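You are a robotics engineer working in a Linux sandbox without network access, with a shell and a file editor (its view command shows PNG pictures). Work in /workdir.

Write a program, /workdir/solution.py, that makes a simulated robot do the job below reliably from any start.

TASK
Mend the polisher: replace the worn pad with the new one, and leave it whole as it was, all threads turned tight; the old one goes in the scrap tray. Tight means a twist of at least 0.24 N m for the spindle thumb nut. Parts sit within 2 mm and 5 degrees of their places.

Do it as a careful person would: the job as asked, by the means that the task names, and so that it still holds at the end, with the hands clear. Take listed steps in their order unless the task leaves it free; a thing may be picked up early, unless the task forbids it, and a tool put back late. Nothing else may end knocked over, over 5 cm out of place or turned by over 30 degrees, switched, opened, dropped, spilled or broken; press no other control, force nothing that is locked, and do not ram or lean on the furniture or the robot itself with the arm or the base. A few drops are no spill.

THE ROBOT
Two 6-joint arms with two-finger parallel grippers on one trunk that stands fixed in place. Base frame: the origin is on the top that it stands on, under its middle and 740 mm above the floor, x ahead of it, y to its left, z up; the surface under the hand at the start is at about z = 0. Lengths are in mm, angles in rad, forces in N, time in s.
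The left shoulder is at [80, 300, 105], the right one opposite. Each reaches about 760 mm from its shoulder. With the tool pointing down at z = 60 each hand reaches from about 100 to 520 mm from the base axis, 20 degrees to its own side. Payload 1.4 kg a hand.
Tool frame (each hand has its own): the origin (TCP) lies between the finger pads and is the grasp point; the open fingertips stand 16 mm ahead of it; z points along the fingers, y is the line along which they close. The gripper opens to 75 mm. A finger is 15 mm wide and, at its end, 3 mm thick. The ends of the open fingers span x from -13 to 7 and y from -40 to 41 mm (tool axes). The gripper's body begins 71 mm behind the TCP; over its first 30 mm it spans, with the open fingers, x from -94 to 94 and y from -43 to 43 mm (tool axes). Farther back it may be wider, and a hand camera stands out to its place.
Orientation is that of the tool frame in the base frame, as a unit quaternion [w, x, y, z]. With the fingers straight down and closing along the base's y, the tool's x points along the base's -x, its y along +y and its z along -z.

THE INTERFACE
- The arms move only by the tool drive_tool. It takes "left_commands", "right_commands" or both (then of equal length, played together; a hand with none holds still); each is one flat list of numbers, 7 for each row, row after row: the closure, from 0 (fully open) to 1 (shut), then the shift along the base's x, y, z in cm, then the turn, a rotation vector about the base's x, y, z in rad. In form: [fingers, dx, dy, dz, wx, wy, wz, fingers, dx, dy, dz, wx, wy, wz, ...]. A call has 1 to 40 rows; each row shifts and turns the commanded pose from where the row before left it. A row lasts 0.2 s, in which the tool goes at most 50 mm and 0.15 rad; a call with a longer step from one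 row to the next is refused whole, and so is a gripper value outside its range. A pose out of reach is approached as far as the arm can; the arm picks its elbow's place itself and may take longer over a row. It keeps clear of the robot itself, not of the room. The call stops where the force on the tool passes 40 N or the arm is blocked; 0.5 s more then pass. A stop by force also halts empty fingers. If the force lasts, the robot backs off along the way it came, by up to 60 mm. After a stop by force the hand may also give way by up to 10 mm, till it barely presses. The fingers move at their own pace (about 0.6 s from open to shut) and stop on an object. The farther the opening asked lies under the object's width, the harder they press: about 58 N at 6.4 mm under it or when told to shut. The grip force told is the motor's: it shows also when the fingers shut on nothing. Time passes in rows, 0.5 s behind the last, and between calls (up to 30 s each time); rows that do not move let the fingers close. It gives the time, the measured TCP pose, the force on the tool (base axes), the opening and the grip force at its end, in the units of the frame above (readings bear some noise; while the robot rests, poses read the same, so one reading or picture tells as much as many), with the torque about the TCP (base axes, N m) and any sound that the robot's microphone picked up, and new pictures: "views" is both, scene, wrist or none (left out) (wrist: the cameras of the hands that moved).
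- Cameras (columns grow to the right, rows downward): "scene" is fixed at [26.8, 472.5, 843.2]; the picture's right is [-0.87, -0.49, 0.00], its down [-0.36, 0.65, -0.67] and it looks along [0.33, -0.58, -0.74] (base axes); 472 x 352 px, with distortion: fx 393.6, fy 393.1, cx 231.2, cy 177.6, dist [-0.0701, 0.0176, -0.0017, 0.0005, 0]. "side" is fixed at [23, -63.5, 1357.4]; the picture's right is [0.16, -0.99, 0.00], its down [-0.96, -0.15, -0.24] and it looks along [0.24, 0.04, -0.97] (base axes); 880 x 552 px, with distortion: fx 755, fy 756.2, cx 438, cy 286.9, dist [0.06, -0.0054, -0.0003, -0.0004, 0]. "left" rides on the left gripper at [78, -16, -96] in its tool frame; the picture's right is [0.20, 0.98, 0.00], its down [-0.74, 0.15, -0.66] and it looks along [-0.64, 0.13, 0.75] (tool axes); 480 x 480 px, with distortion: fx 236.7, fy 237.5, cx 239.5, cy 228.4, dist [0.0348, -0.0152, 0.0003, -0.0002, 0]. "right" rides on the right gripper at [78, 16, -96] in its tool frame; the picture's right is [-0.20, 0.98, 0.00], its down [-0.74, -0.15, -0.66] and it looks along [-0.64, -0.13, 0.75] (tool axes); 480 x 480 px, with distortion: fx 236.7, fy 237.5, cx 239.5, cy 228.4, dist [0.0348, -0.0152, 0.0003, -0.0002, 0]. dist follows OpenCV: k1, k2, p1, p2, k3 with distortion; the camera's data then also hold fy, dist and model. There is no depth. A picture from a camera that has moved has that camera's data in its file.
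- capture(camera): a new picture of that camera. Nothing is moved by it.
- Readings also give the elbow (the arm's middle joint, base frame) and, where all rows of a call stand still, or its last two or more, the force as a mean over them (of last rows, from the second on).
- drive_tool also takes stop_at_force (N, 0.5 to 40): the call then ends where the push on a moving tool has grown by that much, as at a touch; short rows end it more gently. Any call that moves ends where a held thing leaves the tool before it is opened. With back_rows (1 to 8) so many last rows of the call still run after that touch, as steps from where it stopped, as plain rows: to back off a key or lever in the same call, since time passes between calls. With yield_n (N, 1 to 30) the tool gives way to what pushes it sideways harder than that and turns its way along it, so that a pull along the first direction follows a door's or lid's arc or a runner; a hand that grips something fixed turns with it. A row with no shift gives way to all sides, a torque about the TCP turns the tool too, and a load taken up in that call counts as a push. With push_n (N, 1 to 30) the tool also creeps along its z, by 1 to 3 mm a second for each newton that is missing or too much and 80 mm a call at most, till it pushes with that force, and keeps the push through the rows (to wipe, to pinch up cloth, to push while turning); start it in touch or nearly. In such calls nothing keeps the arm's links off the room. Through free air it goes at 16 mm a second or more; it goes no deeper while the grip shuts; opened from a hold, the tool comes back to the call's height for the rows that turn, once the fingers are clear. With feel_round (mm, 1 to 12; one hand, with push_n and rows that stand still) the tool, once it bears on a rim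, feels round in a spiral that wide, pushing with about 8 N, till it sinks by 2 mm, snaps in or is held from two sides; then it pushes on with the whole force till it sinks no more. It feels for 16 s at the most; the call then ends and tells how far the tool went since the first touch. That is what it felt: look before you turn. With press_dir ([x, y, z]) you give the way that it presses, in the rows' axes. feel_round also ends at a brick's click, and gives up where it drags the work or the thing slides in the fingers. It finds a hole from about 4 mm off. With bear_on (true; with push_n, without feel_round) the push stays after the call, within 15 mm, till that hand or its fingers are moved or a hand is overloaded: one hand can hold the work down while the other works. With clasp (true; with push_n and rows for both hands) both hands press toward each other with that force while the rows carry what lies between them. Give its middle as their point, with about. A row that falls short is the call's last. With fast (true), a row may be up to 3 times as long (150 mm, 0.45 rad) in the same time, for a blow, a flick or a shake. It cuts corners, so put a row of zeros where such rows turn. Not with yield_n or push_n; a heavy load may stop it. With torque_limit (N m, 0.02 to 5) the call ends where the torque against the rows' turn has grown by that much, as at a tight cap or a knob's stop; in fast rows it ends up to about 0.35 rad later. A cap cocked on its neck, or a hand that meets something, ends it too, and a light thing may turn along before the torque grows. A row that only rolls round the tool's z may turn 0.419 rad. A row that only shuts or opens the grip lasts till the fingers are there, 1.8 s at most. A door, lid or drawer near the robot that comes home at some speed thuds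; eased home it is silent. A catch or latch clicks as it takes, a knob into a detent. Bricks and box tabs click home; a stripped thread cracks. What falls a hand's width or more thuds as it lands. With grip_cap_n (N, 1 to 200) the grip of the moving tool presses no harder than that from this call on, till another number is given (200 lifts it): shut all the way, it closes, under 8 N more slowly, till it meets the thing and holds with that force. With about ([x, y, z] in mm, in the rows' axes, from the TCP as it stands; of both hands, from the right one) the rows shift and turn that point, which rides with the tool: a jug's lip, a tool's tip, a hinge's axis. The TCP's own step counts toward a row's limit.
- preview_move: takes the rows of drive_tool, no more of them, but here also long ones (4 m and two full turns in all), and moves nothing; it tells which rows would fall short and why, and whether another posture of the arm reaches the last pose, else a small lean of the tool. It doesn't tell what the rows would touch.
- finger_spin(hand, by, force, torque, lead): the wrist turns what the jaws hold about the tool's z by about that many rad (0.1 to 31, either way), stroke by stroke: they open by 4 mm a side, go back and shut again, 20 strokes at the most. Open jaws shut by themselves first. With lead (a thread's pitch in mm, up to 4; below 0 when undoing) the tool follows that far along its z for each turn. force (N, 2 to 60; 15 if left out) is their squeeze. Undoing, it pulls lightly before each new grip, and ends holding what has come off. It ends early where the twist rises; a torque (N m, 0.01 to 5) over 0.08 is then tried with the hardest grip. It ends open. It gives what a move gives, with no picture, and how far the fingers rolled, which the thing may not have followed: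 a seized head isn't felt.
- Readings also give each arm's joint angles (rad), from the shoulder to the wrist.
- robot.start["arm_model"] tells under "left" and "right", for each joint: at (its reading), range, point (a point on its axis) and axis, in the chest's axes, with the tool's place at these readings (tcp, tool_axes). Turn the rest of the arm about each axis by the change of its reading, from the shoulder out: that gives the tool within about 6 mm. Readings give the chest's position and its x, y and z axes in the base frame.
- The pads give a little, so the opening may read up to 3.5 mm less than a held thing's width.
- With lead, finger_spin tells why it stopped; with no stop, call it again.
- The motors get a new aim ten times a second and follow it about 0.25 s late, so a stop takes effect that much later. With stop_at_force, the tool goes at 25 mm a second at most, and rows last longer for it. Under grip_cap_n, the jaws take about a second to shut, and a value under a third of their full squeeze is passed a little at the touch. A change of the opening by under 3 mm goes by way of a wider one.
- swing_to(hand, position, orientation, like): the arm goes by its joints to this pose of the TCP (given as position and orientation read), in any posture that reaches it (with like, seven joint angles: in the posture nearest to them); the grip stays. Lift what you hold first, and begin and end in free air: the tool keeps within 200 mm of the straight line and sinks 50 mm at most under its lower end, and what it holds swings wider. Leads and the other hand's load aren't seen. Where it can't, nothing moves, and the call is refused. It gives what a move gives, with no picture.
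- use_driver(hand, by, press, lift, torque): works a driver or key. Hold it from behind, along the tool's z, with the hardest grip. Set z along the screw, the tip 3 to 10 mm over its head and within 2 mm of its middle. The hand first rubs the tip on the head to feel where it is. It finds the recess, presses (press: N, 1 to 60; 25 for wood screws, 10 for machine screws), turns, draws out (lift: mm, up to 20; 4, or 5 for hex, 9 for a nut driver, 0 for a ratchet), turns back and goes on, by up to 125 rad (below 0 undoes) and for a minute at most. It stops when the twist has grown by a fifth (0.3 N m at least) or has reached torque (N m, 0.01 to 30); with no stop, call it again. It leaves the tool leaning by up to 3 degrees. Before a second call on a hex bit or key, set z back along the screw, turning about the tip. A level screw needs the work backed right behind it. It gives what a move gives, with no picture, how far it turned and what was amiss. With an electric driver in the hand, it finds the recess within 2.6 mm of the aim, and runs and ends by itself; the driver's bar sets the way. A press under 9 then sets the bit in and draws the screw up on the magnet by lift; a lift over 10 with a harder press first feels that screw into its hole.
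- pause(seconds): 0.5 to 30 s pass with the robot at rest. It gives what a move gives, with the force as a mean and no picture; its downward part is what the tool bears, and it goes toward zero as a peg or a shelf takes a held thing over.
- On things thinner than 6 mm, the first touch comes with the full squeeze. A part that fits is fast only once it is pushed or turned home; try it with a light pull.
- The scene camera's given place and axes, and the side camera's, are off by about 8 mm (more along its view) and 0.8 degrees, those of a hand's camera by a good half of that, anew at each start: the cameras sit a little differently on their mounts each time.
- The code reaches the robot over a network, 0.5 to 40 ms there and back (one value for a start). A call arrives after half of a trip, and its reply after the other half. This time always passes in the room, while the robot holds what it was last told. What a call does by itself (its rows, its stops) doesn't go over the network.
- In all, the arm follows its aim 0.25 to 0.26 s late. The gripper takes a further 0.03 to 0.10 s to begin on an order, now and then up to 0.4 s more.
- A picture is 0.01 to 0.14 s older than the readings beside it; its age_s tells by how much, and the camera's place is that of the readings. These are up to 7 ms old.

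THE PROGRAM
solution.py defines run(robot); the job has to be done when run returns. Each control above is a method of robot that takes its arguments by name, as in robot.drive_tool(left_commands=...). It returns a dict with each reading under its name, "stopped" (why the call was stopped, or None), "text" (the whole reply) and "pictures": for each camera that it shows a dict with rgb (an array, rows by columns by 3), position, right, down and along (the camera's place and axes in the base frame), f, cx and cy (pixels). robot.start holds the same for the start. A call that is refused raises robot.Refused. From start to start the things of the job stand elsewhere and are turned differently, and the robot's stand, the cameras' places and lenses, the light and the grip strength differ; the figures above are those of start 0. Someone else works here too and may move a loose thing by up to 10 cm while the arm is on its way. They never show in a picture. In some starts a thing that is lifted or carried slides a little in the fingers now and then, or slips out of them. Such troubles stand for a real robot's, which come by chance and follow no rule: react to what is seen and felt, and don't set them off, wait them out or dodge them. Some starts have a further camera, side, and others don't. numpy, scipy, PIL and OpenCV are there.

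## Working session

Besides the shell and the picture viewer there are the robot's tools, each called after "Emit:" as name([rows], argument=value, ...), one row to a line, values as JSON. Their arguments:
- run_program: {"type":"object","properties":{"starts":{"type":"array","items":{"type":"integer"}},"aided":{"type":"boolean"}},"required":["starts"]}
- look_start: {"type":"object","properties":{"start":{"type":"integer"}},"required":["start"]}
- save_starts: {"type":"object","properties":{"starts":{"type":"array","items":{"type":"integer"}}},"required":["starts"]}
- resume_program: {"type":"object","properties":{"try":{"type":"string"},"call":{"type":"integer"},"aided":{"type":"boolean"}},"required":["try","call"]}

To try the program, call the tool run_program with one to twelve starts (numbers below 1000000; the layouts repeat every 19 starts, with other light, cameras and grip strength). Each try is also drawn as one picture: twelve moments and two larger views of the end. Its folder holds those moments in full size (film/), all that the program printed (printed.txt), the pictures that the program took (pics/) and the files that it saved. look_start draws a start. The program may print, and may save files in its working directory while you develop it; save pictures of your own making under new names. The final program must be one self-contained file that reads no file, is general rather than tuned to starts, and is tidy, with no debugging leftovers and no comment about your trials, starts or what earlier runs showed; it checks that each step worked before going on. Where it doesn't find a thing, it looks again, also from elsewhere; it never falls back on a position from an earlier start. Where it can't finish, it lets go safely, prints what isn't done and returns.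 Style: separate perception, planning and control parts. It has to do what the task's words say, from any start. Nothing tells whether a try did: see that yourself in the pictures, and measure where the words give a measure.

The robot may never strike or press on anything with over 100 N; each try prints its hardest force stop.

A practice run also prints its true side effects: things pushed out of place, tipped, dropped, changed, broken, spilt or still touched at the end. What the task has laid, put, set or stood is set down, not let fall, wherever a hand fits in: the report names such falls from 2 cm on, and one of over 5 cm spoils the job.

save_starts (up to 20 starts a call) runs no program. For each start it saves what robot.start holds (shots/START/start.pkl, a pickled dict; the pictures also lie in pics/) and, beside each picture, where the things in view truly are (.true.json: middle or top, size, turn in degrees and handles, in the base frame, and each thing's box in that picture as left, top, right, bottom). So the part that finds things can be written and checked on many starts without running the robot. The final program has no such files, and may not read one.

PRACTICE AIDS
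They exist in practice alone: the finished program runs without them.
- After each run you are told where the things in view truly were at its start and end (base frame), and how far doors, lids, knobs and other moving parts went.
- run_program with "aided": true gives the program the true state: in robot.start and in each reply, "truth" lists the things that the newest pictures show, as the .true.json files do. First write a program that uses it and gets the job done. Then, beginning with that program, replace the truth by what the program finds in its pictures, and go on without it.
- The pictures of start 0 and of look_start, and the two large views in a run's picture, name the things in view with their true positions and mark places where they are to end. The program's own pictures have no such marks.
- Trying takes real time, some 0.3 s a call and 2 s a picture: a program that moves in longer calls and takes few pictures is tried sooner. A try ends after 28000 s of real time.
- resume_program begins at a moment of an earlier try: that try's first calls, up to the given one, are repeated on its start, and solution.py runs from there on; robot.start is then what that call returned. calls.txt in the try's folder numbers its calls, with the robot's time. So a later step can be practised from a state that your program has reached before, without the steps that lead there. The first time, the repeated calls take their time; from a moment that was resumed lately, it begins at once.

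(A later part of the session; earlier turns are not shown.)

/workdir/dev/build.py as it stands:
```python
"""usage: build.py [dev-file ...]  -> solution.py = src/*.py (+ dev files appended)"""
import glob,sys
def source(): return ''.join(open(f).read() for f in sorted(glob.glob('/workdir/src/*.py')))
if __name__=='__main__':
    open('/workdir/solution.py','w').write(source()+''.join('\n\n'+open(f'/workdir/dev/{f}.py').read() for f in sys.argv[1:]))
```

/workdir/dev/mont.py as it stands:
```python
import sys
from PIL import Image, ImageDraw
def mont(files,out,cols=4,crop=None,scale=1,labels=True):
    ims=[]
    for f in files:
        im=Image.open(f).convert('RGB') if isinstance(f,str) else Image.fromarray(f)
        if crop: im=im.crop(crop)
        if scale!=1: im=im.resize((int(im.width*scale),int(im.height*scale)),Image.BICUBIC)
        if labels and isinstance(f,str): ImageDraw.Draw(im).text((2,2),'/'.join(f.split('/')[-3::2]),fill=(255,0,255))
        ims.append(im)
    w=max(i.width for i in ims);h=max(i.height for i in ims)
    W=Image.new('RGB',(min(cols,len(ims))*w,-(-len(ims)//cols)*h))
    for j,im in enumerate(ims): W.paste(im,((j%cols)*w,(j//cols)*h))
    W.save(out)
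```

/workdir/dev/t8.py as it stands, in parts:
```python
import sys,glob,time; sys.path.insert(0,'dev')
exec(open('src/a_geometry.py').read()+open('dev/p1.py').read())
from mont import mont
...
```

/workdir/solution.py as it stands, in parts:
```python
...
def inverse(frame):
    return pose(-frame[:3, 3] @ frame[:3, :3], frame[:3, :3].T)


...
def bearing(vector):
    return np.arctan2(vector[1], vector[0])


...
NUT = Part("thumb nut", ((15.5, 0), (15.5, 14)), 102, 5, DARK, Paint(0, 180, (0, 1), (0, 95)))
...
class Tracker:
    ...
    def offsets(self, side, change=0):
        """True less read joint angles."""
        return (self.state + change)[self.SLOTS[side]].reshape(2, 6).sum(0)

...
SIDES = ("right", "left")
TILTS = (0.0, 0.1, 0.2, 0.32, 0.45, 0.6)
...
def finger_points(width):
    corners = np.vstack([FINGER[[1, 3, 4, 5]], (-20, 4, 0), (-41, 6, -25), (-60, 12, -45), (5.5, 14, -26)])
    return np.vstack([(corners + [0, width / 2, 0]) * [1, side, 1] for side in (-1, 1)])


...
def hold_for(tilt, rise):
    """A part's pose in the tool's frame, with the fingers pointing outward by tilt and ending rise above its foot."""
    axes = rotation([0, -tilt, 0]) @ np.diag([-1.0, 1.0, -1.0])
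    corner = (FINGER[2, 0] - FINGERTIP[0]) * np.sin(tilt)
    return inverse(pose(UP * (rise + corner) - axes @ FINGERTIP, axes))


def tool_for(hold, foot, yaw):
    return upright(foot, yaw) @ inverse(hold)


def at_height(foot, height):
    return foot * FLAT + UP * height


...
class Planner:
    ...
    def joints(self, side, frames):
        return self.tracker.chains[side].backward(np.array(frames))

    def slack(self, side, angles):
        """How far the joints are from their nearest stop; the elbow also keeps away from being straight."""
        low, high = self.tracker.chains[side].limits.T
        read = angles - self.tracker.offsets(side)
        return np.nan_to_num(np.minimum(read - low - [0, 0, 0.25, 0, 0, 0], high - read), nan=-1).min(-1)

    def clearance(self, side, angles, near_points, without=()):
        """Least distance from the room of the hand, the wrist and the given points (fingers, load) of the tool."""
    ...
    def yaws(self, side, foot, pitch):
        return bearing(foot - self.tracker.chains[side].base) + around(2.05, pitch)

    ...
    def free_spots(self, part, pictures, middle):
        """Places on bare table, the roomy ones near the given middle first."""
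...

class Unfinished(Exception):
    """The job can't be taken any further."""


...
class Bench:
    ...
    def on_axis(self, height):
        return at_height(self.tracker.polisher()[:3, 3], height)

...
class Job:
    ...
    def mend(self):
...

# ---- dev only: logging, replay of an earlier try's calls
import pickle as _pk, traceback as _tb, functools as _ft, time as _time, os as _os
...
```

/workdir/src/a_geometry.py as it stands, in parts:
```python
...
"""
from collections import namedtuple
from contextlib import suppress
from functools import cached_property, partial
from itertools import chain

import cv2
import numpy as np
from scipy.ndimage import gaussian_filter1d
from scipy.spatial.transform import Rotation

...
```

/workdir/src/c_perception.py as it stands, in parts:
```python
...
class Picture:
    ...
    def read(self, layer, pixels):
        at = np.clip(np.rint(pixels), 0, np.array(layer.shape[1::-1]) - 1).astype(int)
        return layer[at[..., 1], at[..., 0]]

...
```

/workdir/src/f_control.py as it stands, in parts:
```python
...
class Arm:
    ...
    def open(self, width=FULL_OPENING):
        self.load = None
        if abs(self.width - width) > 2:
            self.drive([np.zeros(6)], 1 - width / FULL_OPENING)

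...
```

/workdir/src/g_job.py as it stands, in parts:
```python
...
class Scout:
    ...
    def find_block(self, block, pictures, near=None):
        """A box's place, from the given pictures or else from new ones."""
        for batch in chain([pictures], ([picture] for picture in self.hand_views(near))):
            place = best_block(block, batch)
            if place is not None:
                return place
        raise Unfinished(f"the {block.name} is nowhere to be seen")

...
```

```bash
cd /workdir; sed -i 's/^from itertools import chain$//; s/^from collections import namedtuple$/import itertools\nfrom collections import namedtuple/' src/a_geometry.py; python - <<'E'
s=open('src/a_geometry.py').read().replace('partial\n\n\nimport cv2','partial\n\nimport cv2'); open('src/a_geometry.py','w').write(s)
s=open('src/g_job.py').read().replace(' in chain(',' in itertools.chain('); open('src/g_job.py','w').write(s)
E
head -18 src/a_geometry.py; python dev/build.py spy; python -c "import solution"; nproc
```

```text
"""Replace the worn pad of a spindle polisher.

Perception fits outline models to the pictures, planning picks hands and hand
postures, control moves the arms, and the job strings the checked steps together.
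Lengths are in mm, angles in rad; a pose is a 4 x 4 matrix.
"""
import itertools
from collections import namedtuple
from contextlib import suppress
from functools import cached_property, partial

import cv2
import numpy as np
from scipy.ndimage import gaussian_filter1d
from scipy.spatial.transform import Rotation

# =============================================================================
# Geometry
2
```

Emit:
run_program(starts=[0,1,4,10,11], aided=true)

```text
start 0: the program ran to its end; ended at 264 s after 155 calls; force stops 0; side effects: none; picture: runs/010_start0/film.png
truly, at the start (base frame, mm): spindle polisher middle [217.0, 41.0, 58.0], turned -70.0 degrees; new pad middle [335.0, -90.0, 21.0], turned -70.0 degrees; clamp flange middle [217.0, 41.0, 97.0], turned -70.0 degrees; spindle thumb nut middle [217.0, 41.0, 109.0], turned -70.0 degrees; worn pad middle [217.0, 41.0, 81.0], turned -70.0 degrees; scrap top [475.0, 79.0, 4.0], turned 65.0 degrees; yellow plug middle [380.0, -305.0, 7.0], turned 90.0 degrees; red plug middle [380.0, -240.0, 7.0], turned 90.0 degrees; blue plug middle [380.0, -370.0, 7.0], turned 90.0 degrees; pad board middle [335.0, -90.0, 4.0], turned -70.0 degrees; scrap tray middle [475.0, 79.0, 15.0], turned 65.0 degrees; wiring chart middle [641.0, -470.0, 303.0], turned -90.0 degrees; polisher leaflet middle [641.0, 33.0, 303.0], turned -90.0 degrees
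truly, at the end (base frame, mm): spindle polisher middle [217.0, 41.0, 58.0], turned -70.0 degrees; new pad middle [335.0, -90.0, 21.0], turned -70.0 degrees; clamp flange middle [205.0, 189.0, 5.0], turned -25.0 degrees; spindle thumb nut middle [207.0, -116.0, 7.0], turned -56.0 degrees; worn pad middle [457.0, 93.0, 17.0], turned -17.0 degrees; scrap top [475.0, 79.0, 4.0], turned 65.0 degrees; yellow plug middle [380.0, -305.0, 7.0], turned 90.0 degrees; blue plug middle [380.0, -370.0, 7.0], turned 90.0 degrees; red plug middle [380.0, -240.0, 7.0], turned 90.0 degrees; pad board middle [335.0, -90.0, 4.0], turned -70.0 degrees; scrap tray middle [475.0, 79.0, 15.0], turned 65.0 degrees; wiring chart middle [641.0, -470.0, 303.0], turned -90.0 degrees
Giving up: the worn pad is nowhere to be seen.
Not done: the worn pad isn't in the scrap tray; the new pad isn't on the spindle; the clamp flange isn't on the spindle; the thumb nut isn't on the spindle; the nut hasn't been tightened.
cpu 22

start 1: the program ran to its end; ended at 258 s after 152 calls; force stops 0; side effects: none; picture: runs/010_start1/film.png
truly, at the start (base frame, mm): spindle polisher middle [171.0, 17.0, 58.0], turned -91.0 degrees; new pad middle [143.0, -131.0, 21.0], turned -91.0 degrees; clamp flange middle [171.0, 17.0, 97.0], turned -91.0 degrees; spindle thumb nut middle [171.0, 17.0, 109.0], turned -91.0 degrees; worn pad middle [171.0, 17.0, 81.0], turned -91.0 degrees; scrap top [315.0, 160.0, 4.0], turned -90.0 degrees; red plug middle [230.0, -290.0, 7.0], turned 90.0 degrees; yellow plug middle [230.0, -355.0, 7.0], turned 90.0 degrees; scrap tray middle [315.0, 160.0, 15.0], turned -90.0 degrees; blue plug middle [230.0, -420.0, 7.0], turned 90.0 degrees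; pad board middle [143.0, -131.0, 4.0], turned -91.0 degrees; polisher leaflet middle [497.0, -72.0, 303.0], turned -90.0 degrees; wiring chart middle [491.0, -520.0, 303.0], turned -90.0 degrees
truly, at the end (base frame, mm): spindle polisher middle [171.0, 17.0, 58.0], turned -91.0 degrees; new pad middle [143.0, -131.0, 21.0], turned -91.0 degrees; clamp flange middle [299.0, 56.0, 5.0], turned -125.0 degrees; spindle thumb nut middle [179.0, 148.0, 7.0], turned -17.0 degrees; worn pad middle [307.0, 158.0, 17.0], turned -17.0 degrees; scrap top [315.0, 160.0, 4.0], turned -90.0 degrees; red plug middle [230.0, -290.0, 7.0], turned 90.0 degrees; yellow plug middle [230.0, -355.0, 7.0], turned 90.0 degrees; blue plug middle [230.0, -420.0, 7.0], turned 90.0 degrees; scrap tray middle [315.0, 160.0, 15.0], turned -90.0 degrees; pad board middle [143.0, -131.0, 4.0], turned -91.0 degrees; wiring chart middle [491.0, -520.0, 303.0], turned -90.0 degrees; polisher leaflet middle [497.0, -72.0, 303.0], turned -90.0 degrees
Giving up: the worn pad is nowhere to be seen.
Not done: the worn pad isn't in the scrap tray; the new pad isn't on the spindle; the clamp flange isn't on the spindle; the thumb nut isn't on the spindle; the nut hasn't been tightened.
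cpu 20

start 4: the program ran to its end; ended at 329 s after 206 calls; force stops 0; side effects: none; picture: runs/010_start4/film.png
truly, at the start (base frame, mm): spindle polisher middle [323.0, -98.0, 58.0], turned -84.0 degrees; new pad middle [216.0, -240.0, 21.0], turned -94.0 degrees; clamp flange middle [323.0, -98.0, 97.0], turned -84.0 degrees; spindle thumb nut middle [323.0, -98.0, 109.0], turned -84.0 degrees; worn pad middle [323.0, -98.0, 81.0], turned -84.0 degrees; scrap top [315.0, 110.0, 4.0], turned -90.0 degrees; yellow plug middle [230.0, -405.0, 7.0], turned 90.0 degrees; red plug middle [230.0, -340.0, 7.0], turned 90.0 degrees; blue plug middle [230.0, -470.0, 7.0], turned 90.0 degrees; pad board middle [216.0, -240.0, 4.0], turned -94.0 degrees; scrap tray middle [315.0, 110.0, 15.0], turned -90.0 degrees; wiring chart middle [491.0, -570.0, 303.0], turned -90.0 degrees; polisher leaflet middle [491.0, -78.0, 303.0], turned -91.0 degrees
truly, at the end (base frame, mm): spindle polisher middle [323.0, -98.0, 58.0], turned -84.0 degrees; new pad middle [216.0, -240.0, 21.0], turned -94.0 degrees; clamp flange middle [191.0, -12.0, 5.0], turned -14.0 degrees; spindle thumb nut middle [191.0, -103.0, 7.0], turned -12.0 degrees; worn pad middle [306.0, 111.0, 17.0], turned -97.0 degrees; scrap top [315.0, 110.0, 4.0], turned -90.0 degrees; red plug middle [230.0, -340.0, 7.0], turned 90.0 degrees; pad board middle [216.0, -240.0, 4.0], turned -94.0 degrees; yellow plug middle [230.0, -405.0, 7.0], turned 90.0 degrees; blue plug middle [230.0, -470.0, 7.0], turned 90.0 degrees; scrap tray middle [315.0, 110.0, 15.0], turned -90.0 degrees; polisher leaflet middle [491.0, -78.0, 303.0], turned -91.0 degrees; wiring chart middle [491.0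, -570.0, 303.0], turned -90.0 degrees
Giving up: the worn pad is nowhere to be seen.
Not done: the worn pad isn't in the scrap tray; the new pad isn't on the spindle; the clamp flange isn't on the spindle; the thumb nut isn't on the spindle; the nut hasn't been tightened.
cpu 20

start 10: the program ran to its end; ended at 1039 s after 724 calls; force stops 0; side effects: none; picture: runs/010_start10/film.png
truly, at the start (base frame, mm): spindle polisher middle [287.0, 131.0, 58.0], turned -43.0 degrees; new pad middle [321.0, -121.0, 21.0], turned -94.0 degrees; clamp flange middle [287.0, 131.0, 97.0], turned -43.0 degrees; spindle thumb nut middle [287.0, 131.0, 109.0], turned -43.0 degrees; worn pad middle [287.0, 131.0, 81.0], turned -43.0 degrees; scrap top [465.0, 110.0, 4.0], turned -90.0 degrees; red plug middle [380.0, -340.0, 7.0], turned 90.0 degrees; yellow plug middle [380.0, -405.0, 7.0], turned 90.0 degrees; blue plug middle [380.0, -470.0, 7.0], turned 90.0 degrees; pad board middle [321.0, -121.0, 4.0], turned -94.0 degrees; scrap tray middle [465.0, 110.0, 15.0], turned -90.0 degrees; polisher leaflet middle [642.0, -90.0, 303.0], turned -91.0 degrees; wiring chart middle [641.0, -570.0, 303.0], turned -90.0 degrees
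truly, at the end (base frame, mm): spindle polisher middle [287.0, 131.0, 58.0], turned -43.0 degrees; new pad middle [321.0, -121.0, 21.0], turned -94.0 degrees; clamp flange middle [371.0, 251.0, 5.0], turned -18.0 degrees; spindle thumb nut middle [199.0, 30.0, 7.0], turned -60.0 degrees; worn pad middle [365.0, 14.0, 13.0], turned 30.0 degrees; scrap top [465.0, 110.0, 4.0], turned -90.0 degrees; red plug middle [380.0, -340.0, 7.0], turned 90.0 degrees; yellow plug middle [380.0, -405.0, 7.0], turned 90.0 degrees; blue plug middle [380.0, -470.0, 7.0], turned 90.0 degrees; pad board middle [321.0, -121.0, 4.0], turned -94.0 degrees; scrap tray middle [465.0, 110.0, 15.0], turned -90.0 degrees
Giving up: too many steps went wrong.
Not done: the worn pad isn't in the scrap tray; the new pad isn't on the spindle; the clamp flange isn't on the spindle; the thumb nut isn't on the spindle; the nut hasn't been tightened.
cpu 134

start 11: the program ran to its end; ended at 190 s after 107 calls; force stops 0; side effects: none; picture: runs/010_start11/film.png
truly, at the start (base frame, mm): spindle polisher middle [182.0, 105.0, 58.0], turned -79.0 degrees; new pad middle [185.0, -45.0, 21.0], turned -79.0 degrees; clamp flange middle [182.0, 105.0, 97.0], turned -79.0 degrees; spindle thumb nut middle [182.0, 105.0, 109.0], turned -79.0 degrees; worn pad middle [182.0, 105.0, 81.0], turned -79.0 degrees; scrap top [265.0, 260.0, 4.0], turned -90.0 degrees; scrap tray middle [265.0, 260.0, 15.0], turned -90.0 degrees; wiring chart middle [441.0, -420.0, 303.0], turned -90.0 degrees; blue plug middle [180.0, -320.0, 7.0], turned 90.0 degrees; yellow plug middle [180.0, -255.0, 7.0], turned 90.0 degrees; red plug middle [180.0, -190.0, 7.0], turned 90.0 degrees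; polisher leaflet middle [447.0, 59.0, 303.0], turned -90.0 degrees
truly, at the end (base frame, mm): spindle polisher middle [182.0, 105.0, 58.0], turned -79.0 degrees; new pad middle [185.0, -45.0, 21.0], turned -79.0 degrees; clamp flange middle [182.0, 105.0, 98.0], turned -79.0 degrees; spindle thumb nut middle [182.0, 105.0, 116.0], turned -13.0 degrees; worn pad middle [182.0, 105.0, 81.0], turned -79.0 degrees; scrap top [265.0, 260.0, 4.0], turned -90.0 degrees; blue plug middle [180.0, -320.0, 7.0], turned 90.0 degrees; yellow plug middle [180.0, -255.0, 7.0], turned 90.0 degrees; scrap tray middle [265.0, 260.0, 15.0], turned -90.0 degrees; red plug middle [180.0, -190.0, 7.0], turned 90.0 degrees; wiring chart middle [441.0, -420.0, 303.0], turned -90.0 degrees; pad board middle [185.0, -45.0, 4.0], turned -79.0 degrees; polisher leaflet middle [447.0, 59.0, 303.0], turned -90.0 degrees
Giving up: there is no place within reach for the thumb nut.
Not done: the worn pad isn't in the scrap tray; the new pad isn't on the spindle; the thumb nut isn't on the spindle; the nut hasn't been tightened.
cpu 9
```

```bash
cd /workdir; grep -v capture runs/010_start1/trace.txt | sed -n '/== unscrew/,$p' | cut -c1-170 | awk 'NR<28 || NR>95' | head -130
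```

```text
== unscrew
   stroke -> <left tilt0.00 -3.2..0.8> 
== withdraw
      #19 t=25.9 r n=11 c=0.00 d=[  62.1 -347.8    0.4] w=-0.90 p=[231.4, -325.5, 177.4] F=[0.9, 2.1, 3.4] Mz=-0.01 W=75.0  nut 109.0/-91.0
      #20 t=26.9 l n=1 c=0.29 d=[0. 0. 0.] w=0.00 p=[240.3, 319.6, 182.1] F=[-0.3, 0.4, 0.6] Mz=-0.03 W=53.0 
      #21 t=32.6 l n=26 c=0.29 d=[ -76.4 -311.2  -32.6] w=-3.24 p=[163.2, 8.9, 148.6] F=[0.4, -2.0, 0.9] Mz=0.04 W=53.0  nut 109.0/-91.0
   observe  left  -> True share 1.00 moved [ 2.5 -1.4 -1.1 -0.1  0.1  0.3] pol [167.2  20.7]
      #23 t=34.5 l n=6 c=0.29 d=[ -1.8   0.7 -23.1] w=-0.01 p=[162.2, 9.4, 127.7] F=[-0.3, -0.6, 0.7] Mz=-0.03 W=53.0 
      #24 t=36.3 l n=6 c=0.29 d=[-0.6  0.2 -2.3] w=0.01 p=[161.1, 10.0, 124.8] F=[-0.9, 1.3, -2.4] Mz=-0.01 W=53.0 
   settle [166.2  20.8 123. ] -> None miss [ 0.5 -0.5  0.7  0.1 -0.4 -0.1]
      #25 t=37.2 l n=1 c=1.00 d=[0. 0. 0.] w=0.00 p=[161.2, 9.7, 124.8] F=[1.0, -3.6, 2.7] Mz=-0.04 W=30.8 
   shut_on thumb nut 55 -> True low 106.3
      #26 t=41.0 l n=16 c=1.00 d=[ 6.3 -1.7  3.4] w=4.00 p=[168.4, 9.6, 125.9] F=[1.5, -3.0, 0.4] Mz=-0.09 W=30.8  nut 110.0/138.0
      #27 t=42.0 l n=1 c=0.29 d=[0. 0. 0.] w=0.00 p=[168.0, 9.4, 126.0] F=[-0.5, -0.9, -0.2] Mz=0.0 W=52.7 
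      #28 t=45.2 l n=13 c=0.29 d=[-6.   1.5  0.1] w=-3.99 p=[160.9, 9.2, 126.5] F=[0.5, 0.0, 0.9] Mz=0.06 W=52.7  nut 110.0/138.0
      #29 t=46.9 l n=6 c=0.29 d=[ 0. -0. -2.] w=0.00 p=[161.6, 10.0, 127.5] F=[-1.2, -0.5, 1.6] Mz=-0.01 W=52.7 
   settle [166.2  20.8 123.8] -> None miss [ 0.5 -0.6 -1.5  0.   0.3  0.1]
      #30 t=48.9 l n=1 c=1.00 d=[0. 0. 0.] w=0.00 p=[161.9, 9.9, 125.9] F=[-0.1, -1.5, 1.5] Mz=-0.02 W=30.6 
   shut_on thumb nut 24 -> True low 107.7
      #31 t=52.6 l n=16 c=1.00 d=[ 6.2 -2.   2.8] w=3.99 p=[167.3, 8.9, 127.2] F=[-0.5, 1.3, -2.3] Mz=-0.04 W=30.6  nut 111.0/5.0
      #32 t=53.6 l n=1 c=0.29 d=[0. 0. 0.] w=0.00 p=[168.2, 8.1, 127.3] F=[2.0, -0.7, 1.2] Mz=-0.06 W=52.5 
      #33 t=56.8 l n=13 c=0.29 d=[-6.   1.5  0.1] w=-3.99 p=[160.9, 9.6, 127.4] F=[0.3, -2.6, 1.0] Mz=0.02 W=52.5  nut 111.0/5.0
      #34 t=58.5 l n=6 c=0.29 d=[ 0. -0. -2.] w=0.00 p=[161.9, 8.9, 128.0] F=[-0.2, -0.6, 0.1] Mz=0.04 W=52.5 
   settle [166.2  20.8 124.6] -> None miss [ 0.1  0.5 -1.2  0.2  0.4 -0.2]
      #35 t=60.5 l n=1 c=1.00 d=[0. 0. 0.] w=0.00 p=[162.0, 9.5, 125.9] F=[0.2, 1.8, 0.3] Mz=-0.01 W=30.6 
   shut_on thumb nut 24 -> True low 107.7
      #36 t=64.3 l n=16 c=1.00 d=[ 6.1 -1.6  3.7] w=3.99 p=[167.4, 8.7, 127.5] F=[2.0, -1.9, -0.7] Mz=-0.05 W=30.4  nut 111.0/-125.0
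   press_down 3 -> 5.12 low -1.9
      #85 t=165.3 l n=1 c=0.43 d=[0. 0. 0.] w=0.00 p=[175.2, 135.6, 18.0] F=[-1.0, 2.0, 5.1] Mz=-0.06 W=42.5 
      #86 t=166.5 l n=3 c=0.43 d=[ 0.  -0.  54.9] w=0.00 p=[172.8, 138.3, 64.6] F=[0.3, 0.7, -1.0] Mz=-0.02 W=42.7 
   observe  left  -> True share 1.00 moved [ 0.9  0.9 -0.2 -0.   0.2  0.3] pol [167.3  20. ]
   spot thumb nut  [175.  150.9   0. ] 25 -> [174.8 152.6  -1.2] share 0.31
== pick clamp flange
   pick clamp flange [167.3  20.   93. ]  -> None 
   pick clamp flange [167.3  20.   93. ]  -> <left c0.9 tilt0.00 -1.2> 
      #88 t=170.9 l n=4 c=0.43 d=[-0.1  0.1 77.7] w=-0.00 p=[174.1, 138.3, 143.1] F=[-0.8, 0.8, -1.4] Mz=-0.02 W=42.7 
      #89 t=171.8 l n=1 c=0.23 d=[0. 0. 0.] w=0.00 p=[174.0, 138.2, 143.2] F=[-1.0, 0.0, -1.0] Mz=0.01 W=57.6 
      #90 t=174.5 l n=10 c=0.23 d=[ -11.1 -131.2    1.8] w=-1.09 p=[166.3, 8.4, 147.2] F=[-1.2, 1.3, -1.5] Mz=0.0 W=57.6  nut 7.0/-17.0
   observe  left  -> True share 0.99 moved [-0.3  0.6 -1.   0.5 -0.1 -0.1] pol [167.7  19.4]
      #92 t=176.2 l n=5 c=0.23 d=[ -2.8  -2.1 -35.1] w=-0.01 p=[162.2, 4.4, 111.6] F=[-1.3, 0.4, 1.4] Mz=-0.02 W=57.6 
      #93 t=177.7 l n=5 c=0.23 d=[1.3 2.1 0.4] w=0.01 p=[162.4, 6.8, 113.9] F=[-0.7, 0.3, 1.5] Mz=0.01 W=57.6 
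      #94 t=179.3 l n=5 c=0.23 d=[ 1.1 -0.3 -1.9] w=0.00 p=[163.5, 7.6, 111.2] F=[-0.2, 0.3, 0.9] Mz=0.0 W=57.6 
   settle [168.   18.4 112. ] -> None miss [-0.  -1.1  0.7 -0.1 -0.2  0.2]
      #95 t=181.1 l n=1 c=1.00 d=[0. 0. 0.] w=0.00 p=[164.0, 7.1, 112.2] F=[-0.2, 0.6, 0.5] Mz=0.0 W=34.7 
   shut_on clamp flange -> True low 96.2
      #96 t=182.0 l n=2 c=1.00 d=[-0.  0. 13.] w=-0.00 p=[163.0, 7.3, 121.8] F=[-0.6, 2.1, -1.7] Mz=0.0 W=34.7 
   pull -> True 
      #97 t=183.5 l n=2 c=1.00 d=[-0.   0.1 21. ] w=-0.00 p=[163.4, 7.6, 142.4] F=[-0.1, 0.1, -0.4] Mz=0.0 W=34.7 
      #98 t=185.3 l n=6 c=1.00 d=[130.3  39.8   4.1] w=-0.59 p=[291.1, 46.5, 145.0] F=[-2.3, 1.6, -1.9] Mz=0.02 W=34.7  nut 7.0/-17.0
== set_down left clamp flange [295.  60.   0.] -1.80
   observe  left  -> True share 1.00 moved [ 0.5 -1.5  0.9 -0.4 -0.3 -0. ] pol [167.3  19.7]
   check_load  -> None share 0.93 moved [-0.6  0.3 -1.1  0.2  0.3 -0. ] foot-axis [125.4  37.6 127.7]
      #100 t=187.6 l n=8 c=1.00 d=[   2.5    2.8 -119.6] w=-0.00 p=[296.5, 48.7, 28.0] F=[-0.5, -0.4, 0.2] Mz=0.05 W=34.7 
      #101 t=189.4 l n=6 c=1.00 d=[-2.6 -0.1 -2.3] w=-0.00 p=[292.4, 49.2, 25.0] F=[-1.4, 0.7, 0.4] Mz=0.06 W=34.7 
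   settle [294.7  60.1  26.2] -> None miss [ 1.5 -0.6  0.7 -0.2 -0.3  0.2]
      #102 t=190.8 l n=4 c=1.00 d=[  0.   -0.  -11.3] w=-0.00 p=[294.0, 48.1, 18.2] F=[-0.6, -0.7, 2.7] Mz=-0.01 W=34.7 
   press_down 11.28 -> 4.40 low 0.4
      #103 t=192.0 l n=1 c=0.36 d=[0. 0. 0.] w=0.00 p=[292.0, 48.5, 18.2] F=[-1.1, -0.2, 2.7] Mz=0.01 W=47.6 
      #104 t=193.2 l n=3 c=0.36 d=[-0.1  0.1 54.9] w=0.00 p=[292.0, 49.5, 65.5] F=[0.5, -1.5, -1.9] Mz=-0.01 W=47.8 
   observe  left  -> True share 1.00 moved [ 1.1  0.6 -0.8  0.  -0.1  0.1] pol [167.6  19.3]
   spot clamp flange  [295.1  59.4   0. ] 25 -> [296.7  60.2  -0.2] share 0.81
== pick worn pad
   pick worn pad [167.6  19.3  68. ]  -> <left c2.3 tilt0.45 -1.2> 
      #106 t=196.7 l n=4 c=0.36 d=[-0.2  0.2 77.7] w=0.00 p=[293.7, 49.2, 144.3] F=[-3.8, 5.0, -2.8] Mz=0.01 W=47.8 
      #107 t=197.6 l n=1 c=0.01 d=[0. 0. 0.] w=0.00 p=[293.2, 48.8, 145.4] F=[-0.2, 1.0, -1.2] Mz=0.03 W=74.6 
      #108 t=199.7 l n=7 c=0.01 d=[-133.   -34.1   10.9] w=0.56 p=[158.5, 17.2, 155.8] F=[1.0, -2.8, 1.8] Mz=-0.03 W=74.6  nut 7.0/-17.0
   observe  left  -> True share 1.00 moved [-1.4  2.8 -1.8  0.7  0.2 -0.1] pol [167.4  19.2]
      #110 t=201.6 l n=6 c=0.01 d=[  3.4  -5.7 -56.6] w=-0.01 p=[164.4, 9.7, 102.6] F=[-0.5, -0.1, 0.5] Mz=0.01 W=74.6 
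      #111 t=203.2 l n=5 c=0.01 d=[-2.8  2.5 -3.9] w=-0.01 p=[162.1, 12.0, 97.3] F=[-1.7, 2.0, -0.5] Mz=0.04 W=74.6 
   settle [165.2  24.8  93.7] -> None miss [-0.5  0.3  1.3 -0.2 -0.1  0.5]
      #112 t=204.7 l n=1 c=1.00 d=[0. 0. 0.] w=0.00 p=[161.8, 12.2, 96.2] F=[-0.7, 0.4, -0.4] Mz=-0.06 W=51.2 
   shut_on worn pad -> True low 74.6
      #113 t=205.7 l n=2 c=1.00 d=[-0.   0.1 13. ] w=0.00 p=[161.2, 12.0, 107.9] F=[2.4, -5.0, 1.6] Mz=-0.08 W=51.2 
   pull -> True 
      #114 t=207.1 l n=3 c=1.00 d=[-0.1  0.2 46. ] w=0.00 p=[162.5, 13.4, 155.1] F=[-1.4, 4.3, -4.5] Mz=0.03 W=51.2 
      #115 t=210.0 l n=11 c=1.00 d=[139.2 139.4  -1.2] w=1.31 p=[300.7, 151.4, 155.5] F=[-2.2, 1.1, -1.5] Mz=0.01 W=51.0  nut 7.0/-17.0
== set_down left worn pad [302.5 165.7   4. ] 0.09
   observe  left  -> False share 0.00 moved [0. 0. 0. 0. 0. 0.] pol [167.4  19.2]
   check_load  -> None share 0.94 moved [-1.3  0.  -1.5  0.1  0.1 -0.1] foot-axis [134.9 145.2 130.7]
   note_tray [309.3 167.8  -1.6] -> None 
      #117 t=212.5 l n=8 c=1.00 d=[   0.6    1.  -118.7] w=0.01 p=[300.2, 151.3, 37.2] F=[-0.3, -0.5, 0.8] Mz=0.02 W=51.2 
   settle [296.  165.   33.4] -> None miss [ 1.   1.1 -0.3 -0.1  0.6 -0.4]
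      #118 t=213.8 l n=4 c=1.00 d=[  0.   -0.  -12.4] w=-0.00 p=[301.3, 152.2, 28.6] F=[-0.4, -0.8, 5.0] Mz=0.07 W=51.0 
   press_down 12.40 -> 3.76 low 3.8
      #119 t=214.8 l n=1 c=0.14 d=[0. 0. 0.] w=0.00 p=[301.7, 152.2, 26.1] F=[-0.6, -0.2, 2.0] Mz=0.05 W=63.9 
      #120 t=215.9 l n=3 c=0.14 d=[-0.2  0.1 54.9] w=0.00 p=[300.9, 154.2, 76.7] F=[-0.4, -0.4, -1.9] Mz=0.03 W=63.9 
   observe  left  -> False share 0.00 moved [0. 0. 0. 0. 0. 0.] pol [167.4  19.2]
   spot worn pad  [302.7 165.5   4. ] 25 -> None share 0.07
== find worn pad
      #122 t=217.4 l n=4 c=0.14 d=[-0.3  0.2 70.3] w=-0.00 p=[299.7, 154.9, 146.0] F=[-0.5, 1.1, -3.1] Mz=0.0 W=63.9 
      #123 t=219.2 l n=6 c=0.14 d=[ 4.5  0.9 33.7] w=-0.60 p=[304.5, 153.5, 182.2] F=[-1.5, 0.1, -1.9] Mz=0.03 W=63.9  nut 7.0/-17.0
   observe  left  -> True share 1.00 moved [ 0.  -0.1 -0.   0.  -0.  -0.1] pol [167.4  19.2]
   on_spindle worn pad  -> False share 1.00 z 0.0
   spot worn pad  [260.   0.   0.] 400 -> None share 0.07
      #125 t=221.5 l n=7 c=0.14 d=[-0.  -0.5 -2.8] w=0.70 p=[303.8, 153.9, 179.8] F=[0.0, 0.4, 0.5] Mz=0.03 W=63.9  nut 7.0/-17.0
   observe  left  -> False share 0.00 moved [0. 0. 0. 0. 0. 0.] pol [167.4  19.2]
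   on_spindle worn pad  -> False share 0.00 z 0.0
   spot worn pad  [260.   0.   0.] 400 -> None share 0.09
      #127 t=224.8 l n=12 c=0.14 d=[ 2.1  4.5 -0.3] w=-1.40 p=[306.8, 157.7, 179.3] F=[-4.7, 0.9, -3.0] Mz=0.05 W=63.9  nut 7.0/-17.0
   observe  left  -> True share 1.00 moved [ 0.5 -0.4  1.4 -0.5 -0.3 -0.1] pol [167.6  18.8]
   on_spindle worn pad  -> False share 1.00 z 0.0
   spot worn pad  [260.   0.   0.] 400 -> None share 0.07
      #129 t=227.3 l n=8 c=0.14 d=[-4.  64.2 -1.3] w=0.92 p=[304.3, 221.1, 178.2] F=[1.2, -1.2, 1.8] Mz=-0.02 W=63.9  nut 7.0/-17.0
   observe  left  -> False share 0.00 moved [0. 0. 0. 0. 0. 0.] pol [167.6  18.8]
   on_spindle worn pad  -> False share 0.00 z 0.0
   spot worn pad  [260.   0.   0.] 400 -> None share 0.10
      #131 t=229.2 l n=5 c=0.14 d=[  22.4 -149.2    2.1] w=-0.39 p=[324.7, 73.5, 181.0] F=[-2.5, 1.9, -1.1] Mz=-0.03 W=63.9  nut 7.0/-17.0
   observe  left  -> False share 0.00 moved [0. 0. 0. 0. 0. 0.] pol [167.6  18.8]
   on_spindle worn pad  -> False share 0.00 z 0.0
   spot worn pad  [260.   0.   0.] 400 -> None share 0.00
      #133 t=231.1 l n=5 c=0.14 d=[-137.    38.3   -2.8] w=-0.27 p=[190.5, 112.4, 179.6] F=[1.0, 0.5, 0.8] Mz=0.03 W=63.9  nut 7.0/-17.0
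   observe  left  -> True share 1.00 moved [-0.6  1.5 -0.1  0.2  0.1  0.1] pol [167.6  18.7]
   on_spindle worn pad  -> False share 1.00 z 0.0
   spot worn pad  [260.   0.   0.] 400 -> None share 0.07
      #135 t=233.3 l n=6 c=0.14 d=[  24.2 -152.4   -0.4] w=-0.17 p=[215.0, -39.2, 179.1] F=[-3.1, 5.9, -4.8] Mz=0.06 W=63.9  nut 7.0/-17.0
   observe  left  -> True share 1.00 moved [-0.5  0.2 -0.3  0.1  0.  -0.1] pol [167.7  18.6]
   on_spindle worn pad  -> False share 1.00 z 0.0
   spot worn pad  [260.   0.   0.] 400 -> None share 1.00
== withdraw
      #137 t=236.9 l n=12 c=0.14 d=[ 24.1 358.6   0.8] w=1.26 p=[235.5, 315.4, 178.4] F=[1.3, -1.2, 1.5] Mz=0.04 W=63.9  nut 7.0/-17.0
      #138 t=240.3 r n=14 c=0.00 d=[ 55.5 452.1   2.2] w=1.24 p=[287.8, 124.5, 179.3] F=[-2.2, -6.0, -4.2] Mz=-0.04 W=75.0  nut 7.0/-17.0
   observe  right  -> False share 0.00 moved [0. 0. 0. 0. 0. 0.] pol [167.7  18.6]
   on_spindle worn pad  -> False share 0.00 z 0.0
   spot worn pad  [260.   0.   0.] 400 -> None share 0.09
      #140 t=242.7 r n=7 c=0.00 d=[-15.3 -34.1  -0.6] w=0.70 p=[271.8, 94.4, 177.3] F=[0.3, 1.5, 1.3] Mz=-0.06 W=75.0  nut 7.0/-17.0
   observe  right  -> True share 1.00 moved [ 1.  -0.6 -0.3  0.1 -0.2 -0. ] pol [168.6  19. ]
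   on_spindle worn pad  -> False share 1.00 z 0.0
   spot worn pad  [260.   0.   0.] 400 -> None share 0.07
      #142 t=246.2 r n=12 c=0.00 d=[-8.1  0.1  1.5] w=-1.40 p=[263.5, 92.4, 178.1] F=[-1.9, -6.2, -4.1] Mz=0.05 W=75.0  nut 7.0/-17.0
   observe  right  -> False share 0.00 moved [0. 0. 0. 0. 0. 0.] pol [168.6  19. ]
```

```bash
cd /workdir; cat > dev/pics.py <<'E'
"""pics.py out cols run:idx,idx ... -> montage of logged captures"""
import sys,pickle; sys.path.insert(0,'/workdir/dev')
from mont import mont
ims=[]
for a in sys.argv[3:]:
    r,ix=a.split(':'); L=pickle.load(open(f'/workdir/runs/{r}/log.pkl','rb'))
    for i in ix.split(','):
        n,k,o=L[int(i)]; ims.append(o['pictures'][k['camera']]['rgb'])
mont(ims,'/tmp/m.png',cols=int(sys.argv[1]),scale=float(sys.argv[2]))
E
for s in 0 1 4; do grep -B3 'spot worn' runs/010_start$s/trace.txt | grep capture | head -2 | cut -c1-40; done; grep -v '^      #' runs/010_start10/trace.txt | sed -n '/== pick worn/,$p' | grep -v observe | cut -c1-150 | head -40
```

```text
      #123 capture {'camera': 'left'} [(
      #126 capture {'camera': 'left'} [(
      #121 capture {'camera': 'left'} [(
      #124 capture {'camera': 'left'} [(
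      #174 capture {'camera': 'right'} [
      #178 capture {'camera': 'left'} [(
== pick worn pad
   pick worn pad [289.9 135.1  68. ]  -> None 
   pick worn pad [289.9 135.1  68. ]  -> <left c1.3 tilt0.00 -0.6> 
   settle [290.6 134.5  93. ] -> None miss [ 0.4 -0.5  0.9 -0.2 -0.2  0. ]
   shut_on worn pad -> True low 75.0
   pull -> True 
== set_down left worn pad [295. 270.   0.] 0.67
   check_load  -> None share 0.90 moved [-0.9  0.1 -0.2 -0.1  0.2 -0. ] foot-axis [  6.9 134.1 127.6]
   settle [294.5 269.4  30.8] -> None miss [ 0.5 -0.7 -0.  -0.3  0.5 -0.9]
   press_down 12.03 -> 3.42 low -0.6
   spot worn pad  [294.7 270.8   0. ] 25 -> [294.1 271.   -1. ] share 0.94
== pick worn pad
   pick worn pad [294.1 271.   -1. ]  -> None 
   pick worn pad [294.1 271.   -1. ]  -> <left c1.4 tilt0.20 0.9> 
   settle [292.7 269.3  89.7] -> None miss [ 0.2 -0.6 -0.7 -0.5  0.4 -0.2]
   spot worn pad  [294.1 271.   -1. ] 125 -> [293.6 271.8  -1.6] share 0.93
   settle [292.2 270.1  55.2] -> None miss [-0.8  0.  -1.   0.2  0.2  0. ]
   spot worn pad  [293.6 271.8  -1.6] 25 -> [294.  271.5  -1.3] share 0.94
   settle [292.6 269.8  24.5] -> None miss [-0.3  0.4  0.7  0.1 -0.1  0.2]
   shut_on worn pad -> True low 6.0
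   pull -> True 
== set_down left worn pad [370.  15.   0.] -0.34
   check_load  -> None share 0.92 moved [-0.1  0.2 -0.6 -0.2 -0.2  0. ] foot-axis [  79.  -117.4  131.6]
   settle [367.2  15.9  31.4] -> None miss [ 0.2 -1.2  0.4 -0.1  0.2 -0.2]
   press_down 11.61 -> 6.32 low 2.3
   spot worn pad  [369.4  15.4   0. ] 25 -> [367.   15.4   0.3] share 0.93
== pick worn pad
   pick worn pad [367.   15.4   0.3]  -> None 
   pick worn pad [367.   15.4   0.3]  -> <right c1.5 tilt0.32 1.0> 
== withdraw
   settle [364.8  11.9  91.1] -> None miss [ 1.2 -3.5 -1.9 -0.2  0.4 -0.3]
   spot worn pad  [367.   15.4   0.3] 125 -> None share 1.00
== find worn pad
== withdraw
   on_spindle worn pad  -> False share 0.00 z 0.0
   spot worn pad  [260.   0.   0.] 400 -> [298.6 -16.   -0.7] share 0.90
== pick worn pad
   pick worn pad [298.6 -16.   -0.7]  -> None 
   pick worn pad [298.6 -16.   -0.7]  -> <left c1.3 tilt0.20 -0.9> 
   settle [297.3 -14.3  90.1] -> None miss [-0.3  0.6 -3.2 -0.1  0.3 -0.2]
```

```bash
cd /workdir; grep -n -A12 'pick worn pad \[367' runs/010_start10/trace.txt | grep capture | cut -c1-200 | head -3; python dev/pics.py 4 0.8 010_start1:116,121,124,128 010_start0:123,126 010_start4:174,178
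```

```text
239-      #143 capture {'camera': 'right'} [('w pad', [321.0, -121.0, 21.0], 0), ('lange', [371.0, 251.0, 5.0], 0), ('b nut', [199.0, 30.0, 7.0], 0), ('n pad', [295.0, -16.0, 13.0], 0)]
1058-      #551 capture {'camera': 'right'} [('w pad', [321.0, -121.0, 21.0], 0), ('lange', [371.0, 251.0, 5.0], 0), ('b nut', [199.0, 30.0, 7.0], 0), ('n pad', [364.0, 12.0, 13.0], 0)]
1063-      #553 capture {'camera': 'right'} [('w pad', [321.0, -121.0, 21.0], 0), ('lange', [371.0, 251.0, 5.0], 0), ('b nut', [199.0, 30.0, 7.0], 0), ('n pad', [364.0, 12.0, 13.0], 0)]
```

View /tmp/m.png

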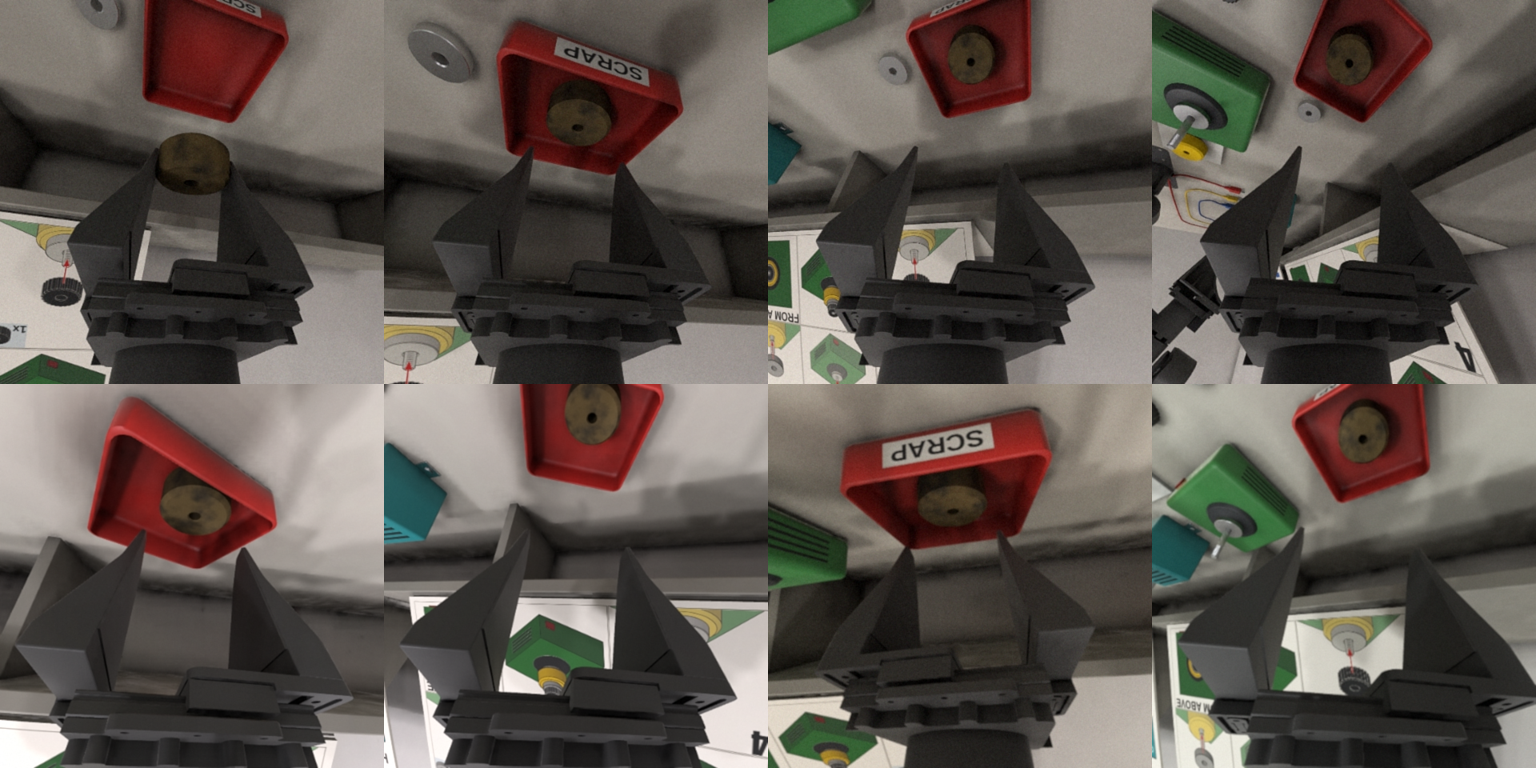

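```bash
cd /workdir
cat > dev/rp.py <<'E'
"""offline replay: G,job=replay(run,n) -> program globals and Job after n logged calls (old=True: the run's own solution.py)"""
import sys,pickle; sys.path.insert(0,'/workdir/dev')
import build, numpy as np
np.set_printoptions(precision=2,suppress=True,linewidth=200)
class Stop(BaseException): pass
class Fake:
    Refused=RuntimeError
    def __init__(s,L,n): s.L,s.i,s.n,s.start=L,0,n,L[0][2]
    def __getattr__(s,name):
        def call(**k):
            s.i+=1
            if s.i>s.n or s.i>=len(s.L): raise Stop
            if s.L[s.i][0]!=name: print('diverged at',s.i); raise Stop
            return s.L[s.i][2]
        return call
def log(run): return pickle.load(open(f'/workdir/runs/{run}/log.pkl','rb'))
def replay(run,n,old=False,hook=None):
    src=open(f'/workdir/runs/{run}/solution.py').read().split('# ---- dev only')[0] if old else build.source()
    G={'__name__':'sol'}; exec(compile(src,'sol','exec'),G)
    fake=Fake(log(run),n); job=G['Job'](fake)
    if hook: hook(G,job,fake)
    try: job.mend()
    except Stop: pass
    except G['Unfinished'] as e: print('unfinished',e)
    return G,job
E
cat > /tmp/a.py <<'E'
import sys; sys.path.insert(0,'/workdir/dev')
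from rp import *
G,job=replay('010_start10',100); globals().update({k:v for k,v in G.items() if k!='__name__'})
pl=job.hands.planner; b=job.bench
print(b.tray[:3,3],bearing(b.tray[:3,0]),pl.room.depths, [np.degrees(pl.tracker.offsets(s)) for s in SIDES])
for side in SIDES:
  for near in (12,20):
    foot=at_height(b.tray[:3,3],4)-(near,0,0)
    for tilt in TILTS+(0.75,):
        hold=hold_for(tilt,9); yaws=pl.yaws(side,foot,0.2)
        ang=pl.joints(side,[tool_for(hold,at_height(foot,z),y) for y in yaws for z in (4,45,86,127)]).reshape(len(yaws),4,6)
        sl=pl.slack(side,ang); gap=pl.clearance(side,ang,finger_points(64),('worn pad','board'))
        k=np.argmax(np.minimum(sl.min(1)*100,gap.min(1)))
        print(side,near,tilt,round(yaws[k],1),sl[k],gap[k],ang[k,-1])
G,job=replay('010_start11',1000); globals().update({k:v for k,v in G.items() if k!='__name__'})
pl=job.hands.planner; b=job.bench
print(pl.room.depths,[(k,inverse(s.frame)[:2,3]) for k,s in pl.room.solids.items()])
print(pl.free_spots(NUT,job.scout.overviews,b.on_axis(0)), job.hands.working.side, job.turner.stroke)
E
python /tmp/a.py
```

```text
[468.12 117.62  -0.  ] -1.56 {'polisher': np.float64(355.9051443900939), 'scrap tray': np.float64(534.1182266009853)} [array([-0.62, -0.33,  0.68,  0.02, -2.32, -0.46]), array([-1.73, -0.35,  0.1 ,  0.78, -0.92,  2.1 ])]
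right 12 0.0 -1.2 [-1. -1. -1. -1.] [98.48 98.48 98.48 98.48] [nan nan nan nan nan nan]
right 12 0.1 -1.2 [-1. -1. -1. -1.] [98.48 98.48 98.48 98.48] [nan nan nan nan nan nan]
right 12 0.2 -1.2 [-1. -1. -1. -1.] [98.48 98.48 98.48 98.48] [nan nan nan nan nan nan]
right 12 0.32 -1.2 [-1. -1. -1. -1.] [98.48 98.48 98.48 98.48] [nan nan nan nan nan nan]
right 12 0.45 -1.2 [-1. -1. -1. -1.] [98.48 98.48 98.48 98.48] [nan nan nan nan nan nan]
right 12 0.6 -1.2 [-1. -1. -1. -1.] [98.48 98.48 98.48 98.48] [nan nan nan nan nan nan]
right 12 0.75 1.0 [1.07 0.96 0.82 0.61] [ 4.75 13.78 37.28 45.11] [ 0.77  0.7   0.91  0.8   1.41 -0.18]
right 20 0.0 -1.2 [-1. -1. -1. -1.] [98.48 98.48 98.48 98.48] [nan nan nan nan nan nan]
right 20 0.1 -1.2 [-1. -1. -1. -1.] [98.48 98.48 98.48 98.48] [nan nan nan nan nan nan]
right 20 0.2 -1.2 [-1. -1. -1. -1.] [98.48 98.48 98.48 98.48] [nan nan nan nan nan nan]
right 20 0.32 -1.2 [-1. -1. -1. -1.] [98.48 98.48 98.48 98.48] [nan nan nan nan nan nan]
right 20 0.45 -1.2 [-1. -1. -1. -1.] [98.48 98.48 98.48 98.48] [nan nan nan nan nan nan]
right 20 0.6 -1.2 [-1. -1. -1. -1.] [98.48 98.48 98.48 98.48] [nan nan nan nan nan nan]
right 20 0.75 0.8 [1.13 1.03 0.89 0.7 ] [ 5.6  24.64 55.11 56.59] [ 0.82  0.65  1.    0.75  1.57 -0.  ]
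left 12 0.0 -2.2 [ 0.33  0.25  0.08 -0.13] [-11.69 -11.69   9.48  39.41] [ 0.53  0.7   0.76  1.68  1.57 -1.7 ]
left 12 0.1 1.6 [ 0.15  0.15  0.02 -0.19] [-12.61   9.81  10.03  37.69] [0.37 0.72 0.72 1.74 1.66 1.95]
left 12 0.2 -1.4 [ 0.48  0.33  0.15 -0.08] [-5.79 -1.06 11.61 39.42] [ 0.45  0.75  0.65  1.63  1.4  -0.98]
left 12 0.32 -0.0 [0.75 0.6  0.44 0.25] [ 0.11  3.31 24.02 53.95] [0.44 0.55 1.   1.3  1.7  0.39]
left 12 0.45 -1.4 [0.69 0.54 0.38 0.2 ] [ 2.38  2.49 13.87 38.28] [ 0.35  0.54  1.02  1.35  1.18 -1.03]
left 12 0.6 -1.4 [0.81 0.66 0.5  0.33] [ 3.14  6.62 15.31 36.52] [ 0.29  0.45  1.19  1.22  1.03 -1.06]
left 12 0.75 -1.0 [1.07 1.07 0.98 0.82] [ 4.82 13.3  36.07 44.82] [ 0.29  0.19  1.62  0.73  1.09 -0.59]
left 20 0.0 1.6 [ 0.2   0.2   0.13 -0.06] [-7.53 17.01 17.01 45.89] [0.34 0.6  0.93 1.61 1.57 1.9 ]
left 20 0.1 1.4 [ 0.36  0.23  0.06 -0.15] [-9.15  0.09  6.77 36.7 ] [0.38 0.69 0.76 1.7  1.67 1.74]
left 20 0.2 -0.0 [0.58 0.43 0.26 0.05] [-0.88 -0.88 12.59 42.52] [0.43 0.68 0.78 1.49 1.65 0.39]
left 20 0.32 -1.4 [0.6  0.45 0.28 0.09] [ 2.04  9.05 20.38 46.93] [ 0.41  0.59  0.92  1.46  1.3  -1.01]
left 20 0.45 0.4 [0.81 0.66 0.5  0.33] [ 7.01  7.01 31.34 62.11] [0.51 0.44 1.17 1.22 1.91 0.82]
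left 20 0.6 0.8 [0.64 0.49 0.33 0.15] [ 6.68 12.31 42.24 55.17] [0.59 0.52 1.07 1.4  2.15 1.31]
left 20 0.75 0.8 [0.68 0.54 0.38 0.21] [ 6.98 22.41 54.01 57.95] [0.65 0.49 1.17 1.34 2.31 1.36]
unfinished there is no place within reach for the thumb nut
{'polisher': np.float64(263.9441351029345), 'scrap tray': np.float64(347.7487922705314)} [('trunk foot', array([0., 0.])), ('trunk', array([0., 0.])), ('left shoulder', array([ 59.9, 300. ])), ('right shoulder', array([  59.9, -300. ])), ('polisher', array([197.94, 101.14])), ('stack', array([197.94, 101.14])), ('scrap tray', array([281.75, 257.82])), ('tray floor', array([281.75, 257.82])), ('neighbouring appliance', array([ 310.69, -168.33])), ('board', array([206.08, -48.77])), ('new pad', array([206.08, -48.77]))]
[array([160., 225.,   0.]), array([295.,  15.,   0.]), array([175., 270.,   0.]), array([ 130., -150.,    0.]), array([ 175., -150.,    0.])] left Stroke(cost=np.float64(2.6076923076923073), side='left', hold=array([[-1.  ,  0.  , -0.1 ,  1.54],
       [ 0.  ,  1.  ,  0.  ,  0.  ],
       [ 0.1 ,  0.  , -1.  , 21.4 ],
       [ 0.  ,  0.  ,  0.  ,  1.  ]]), yaws=array([-2.26, -2.16, -2.06, -1.96, -1.86, -1.76, -1.66, -1.56, -1.46, -1.36, -1.26, -1.16, -1.06, -0.96, -0.86, -0.76, -0.66, -0.56, -0.46, -0.36, -0.26, -0.16, -0.06,  0.04,  0.14,  0.24,  0.34]))
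```

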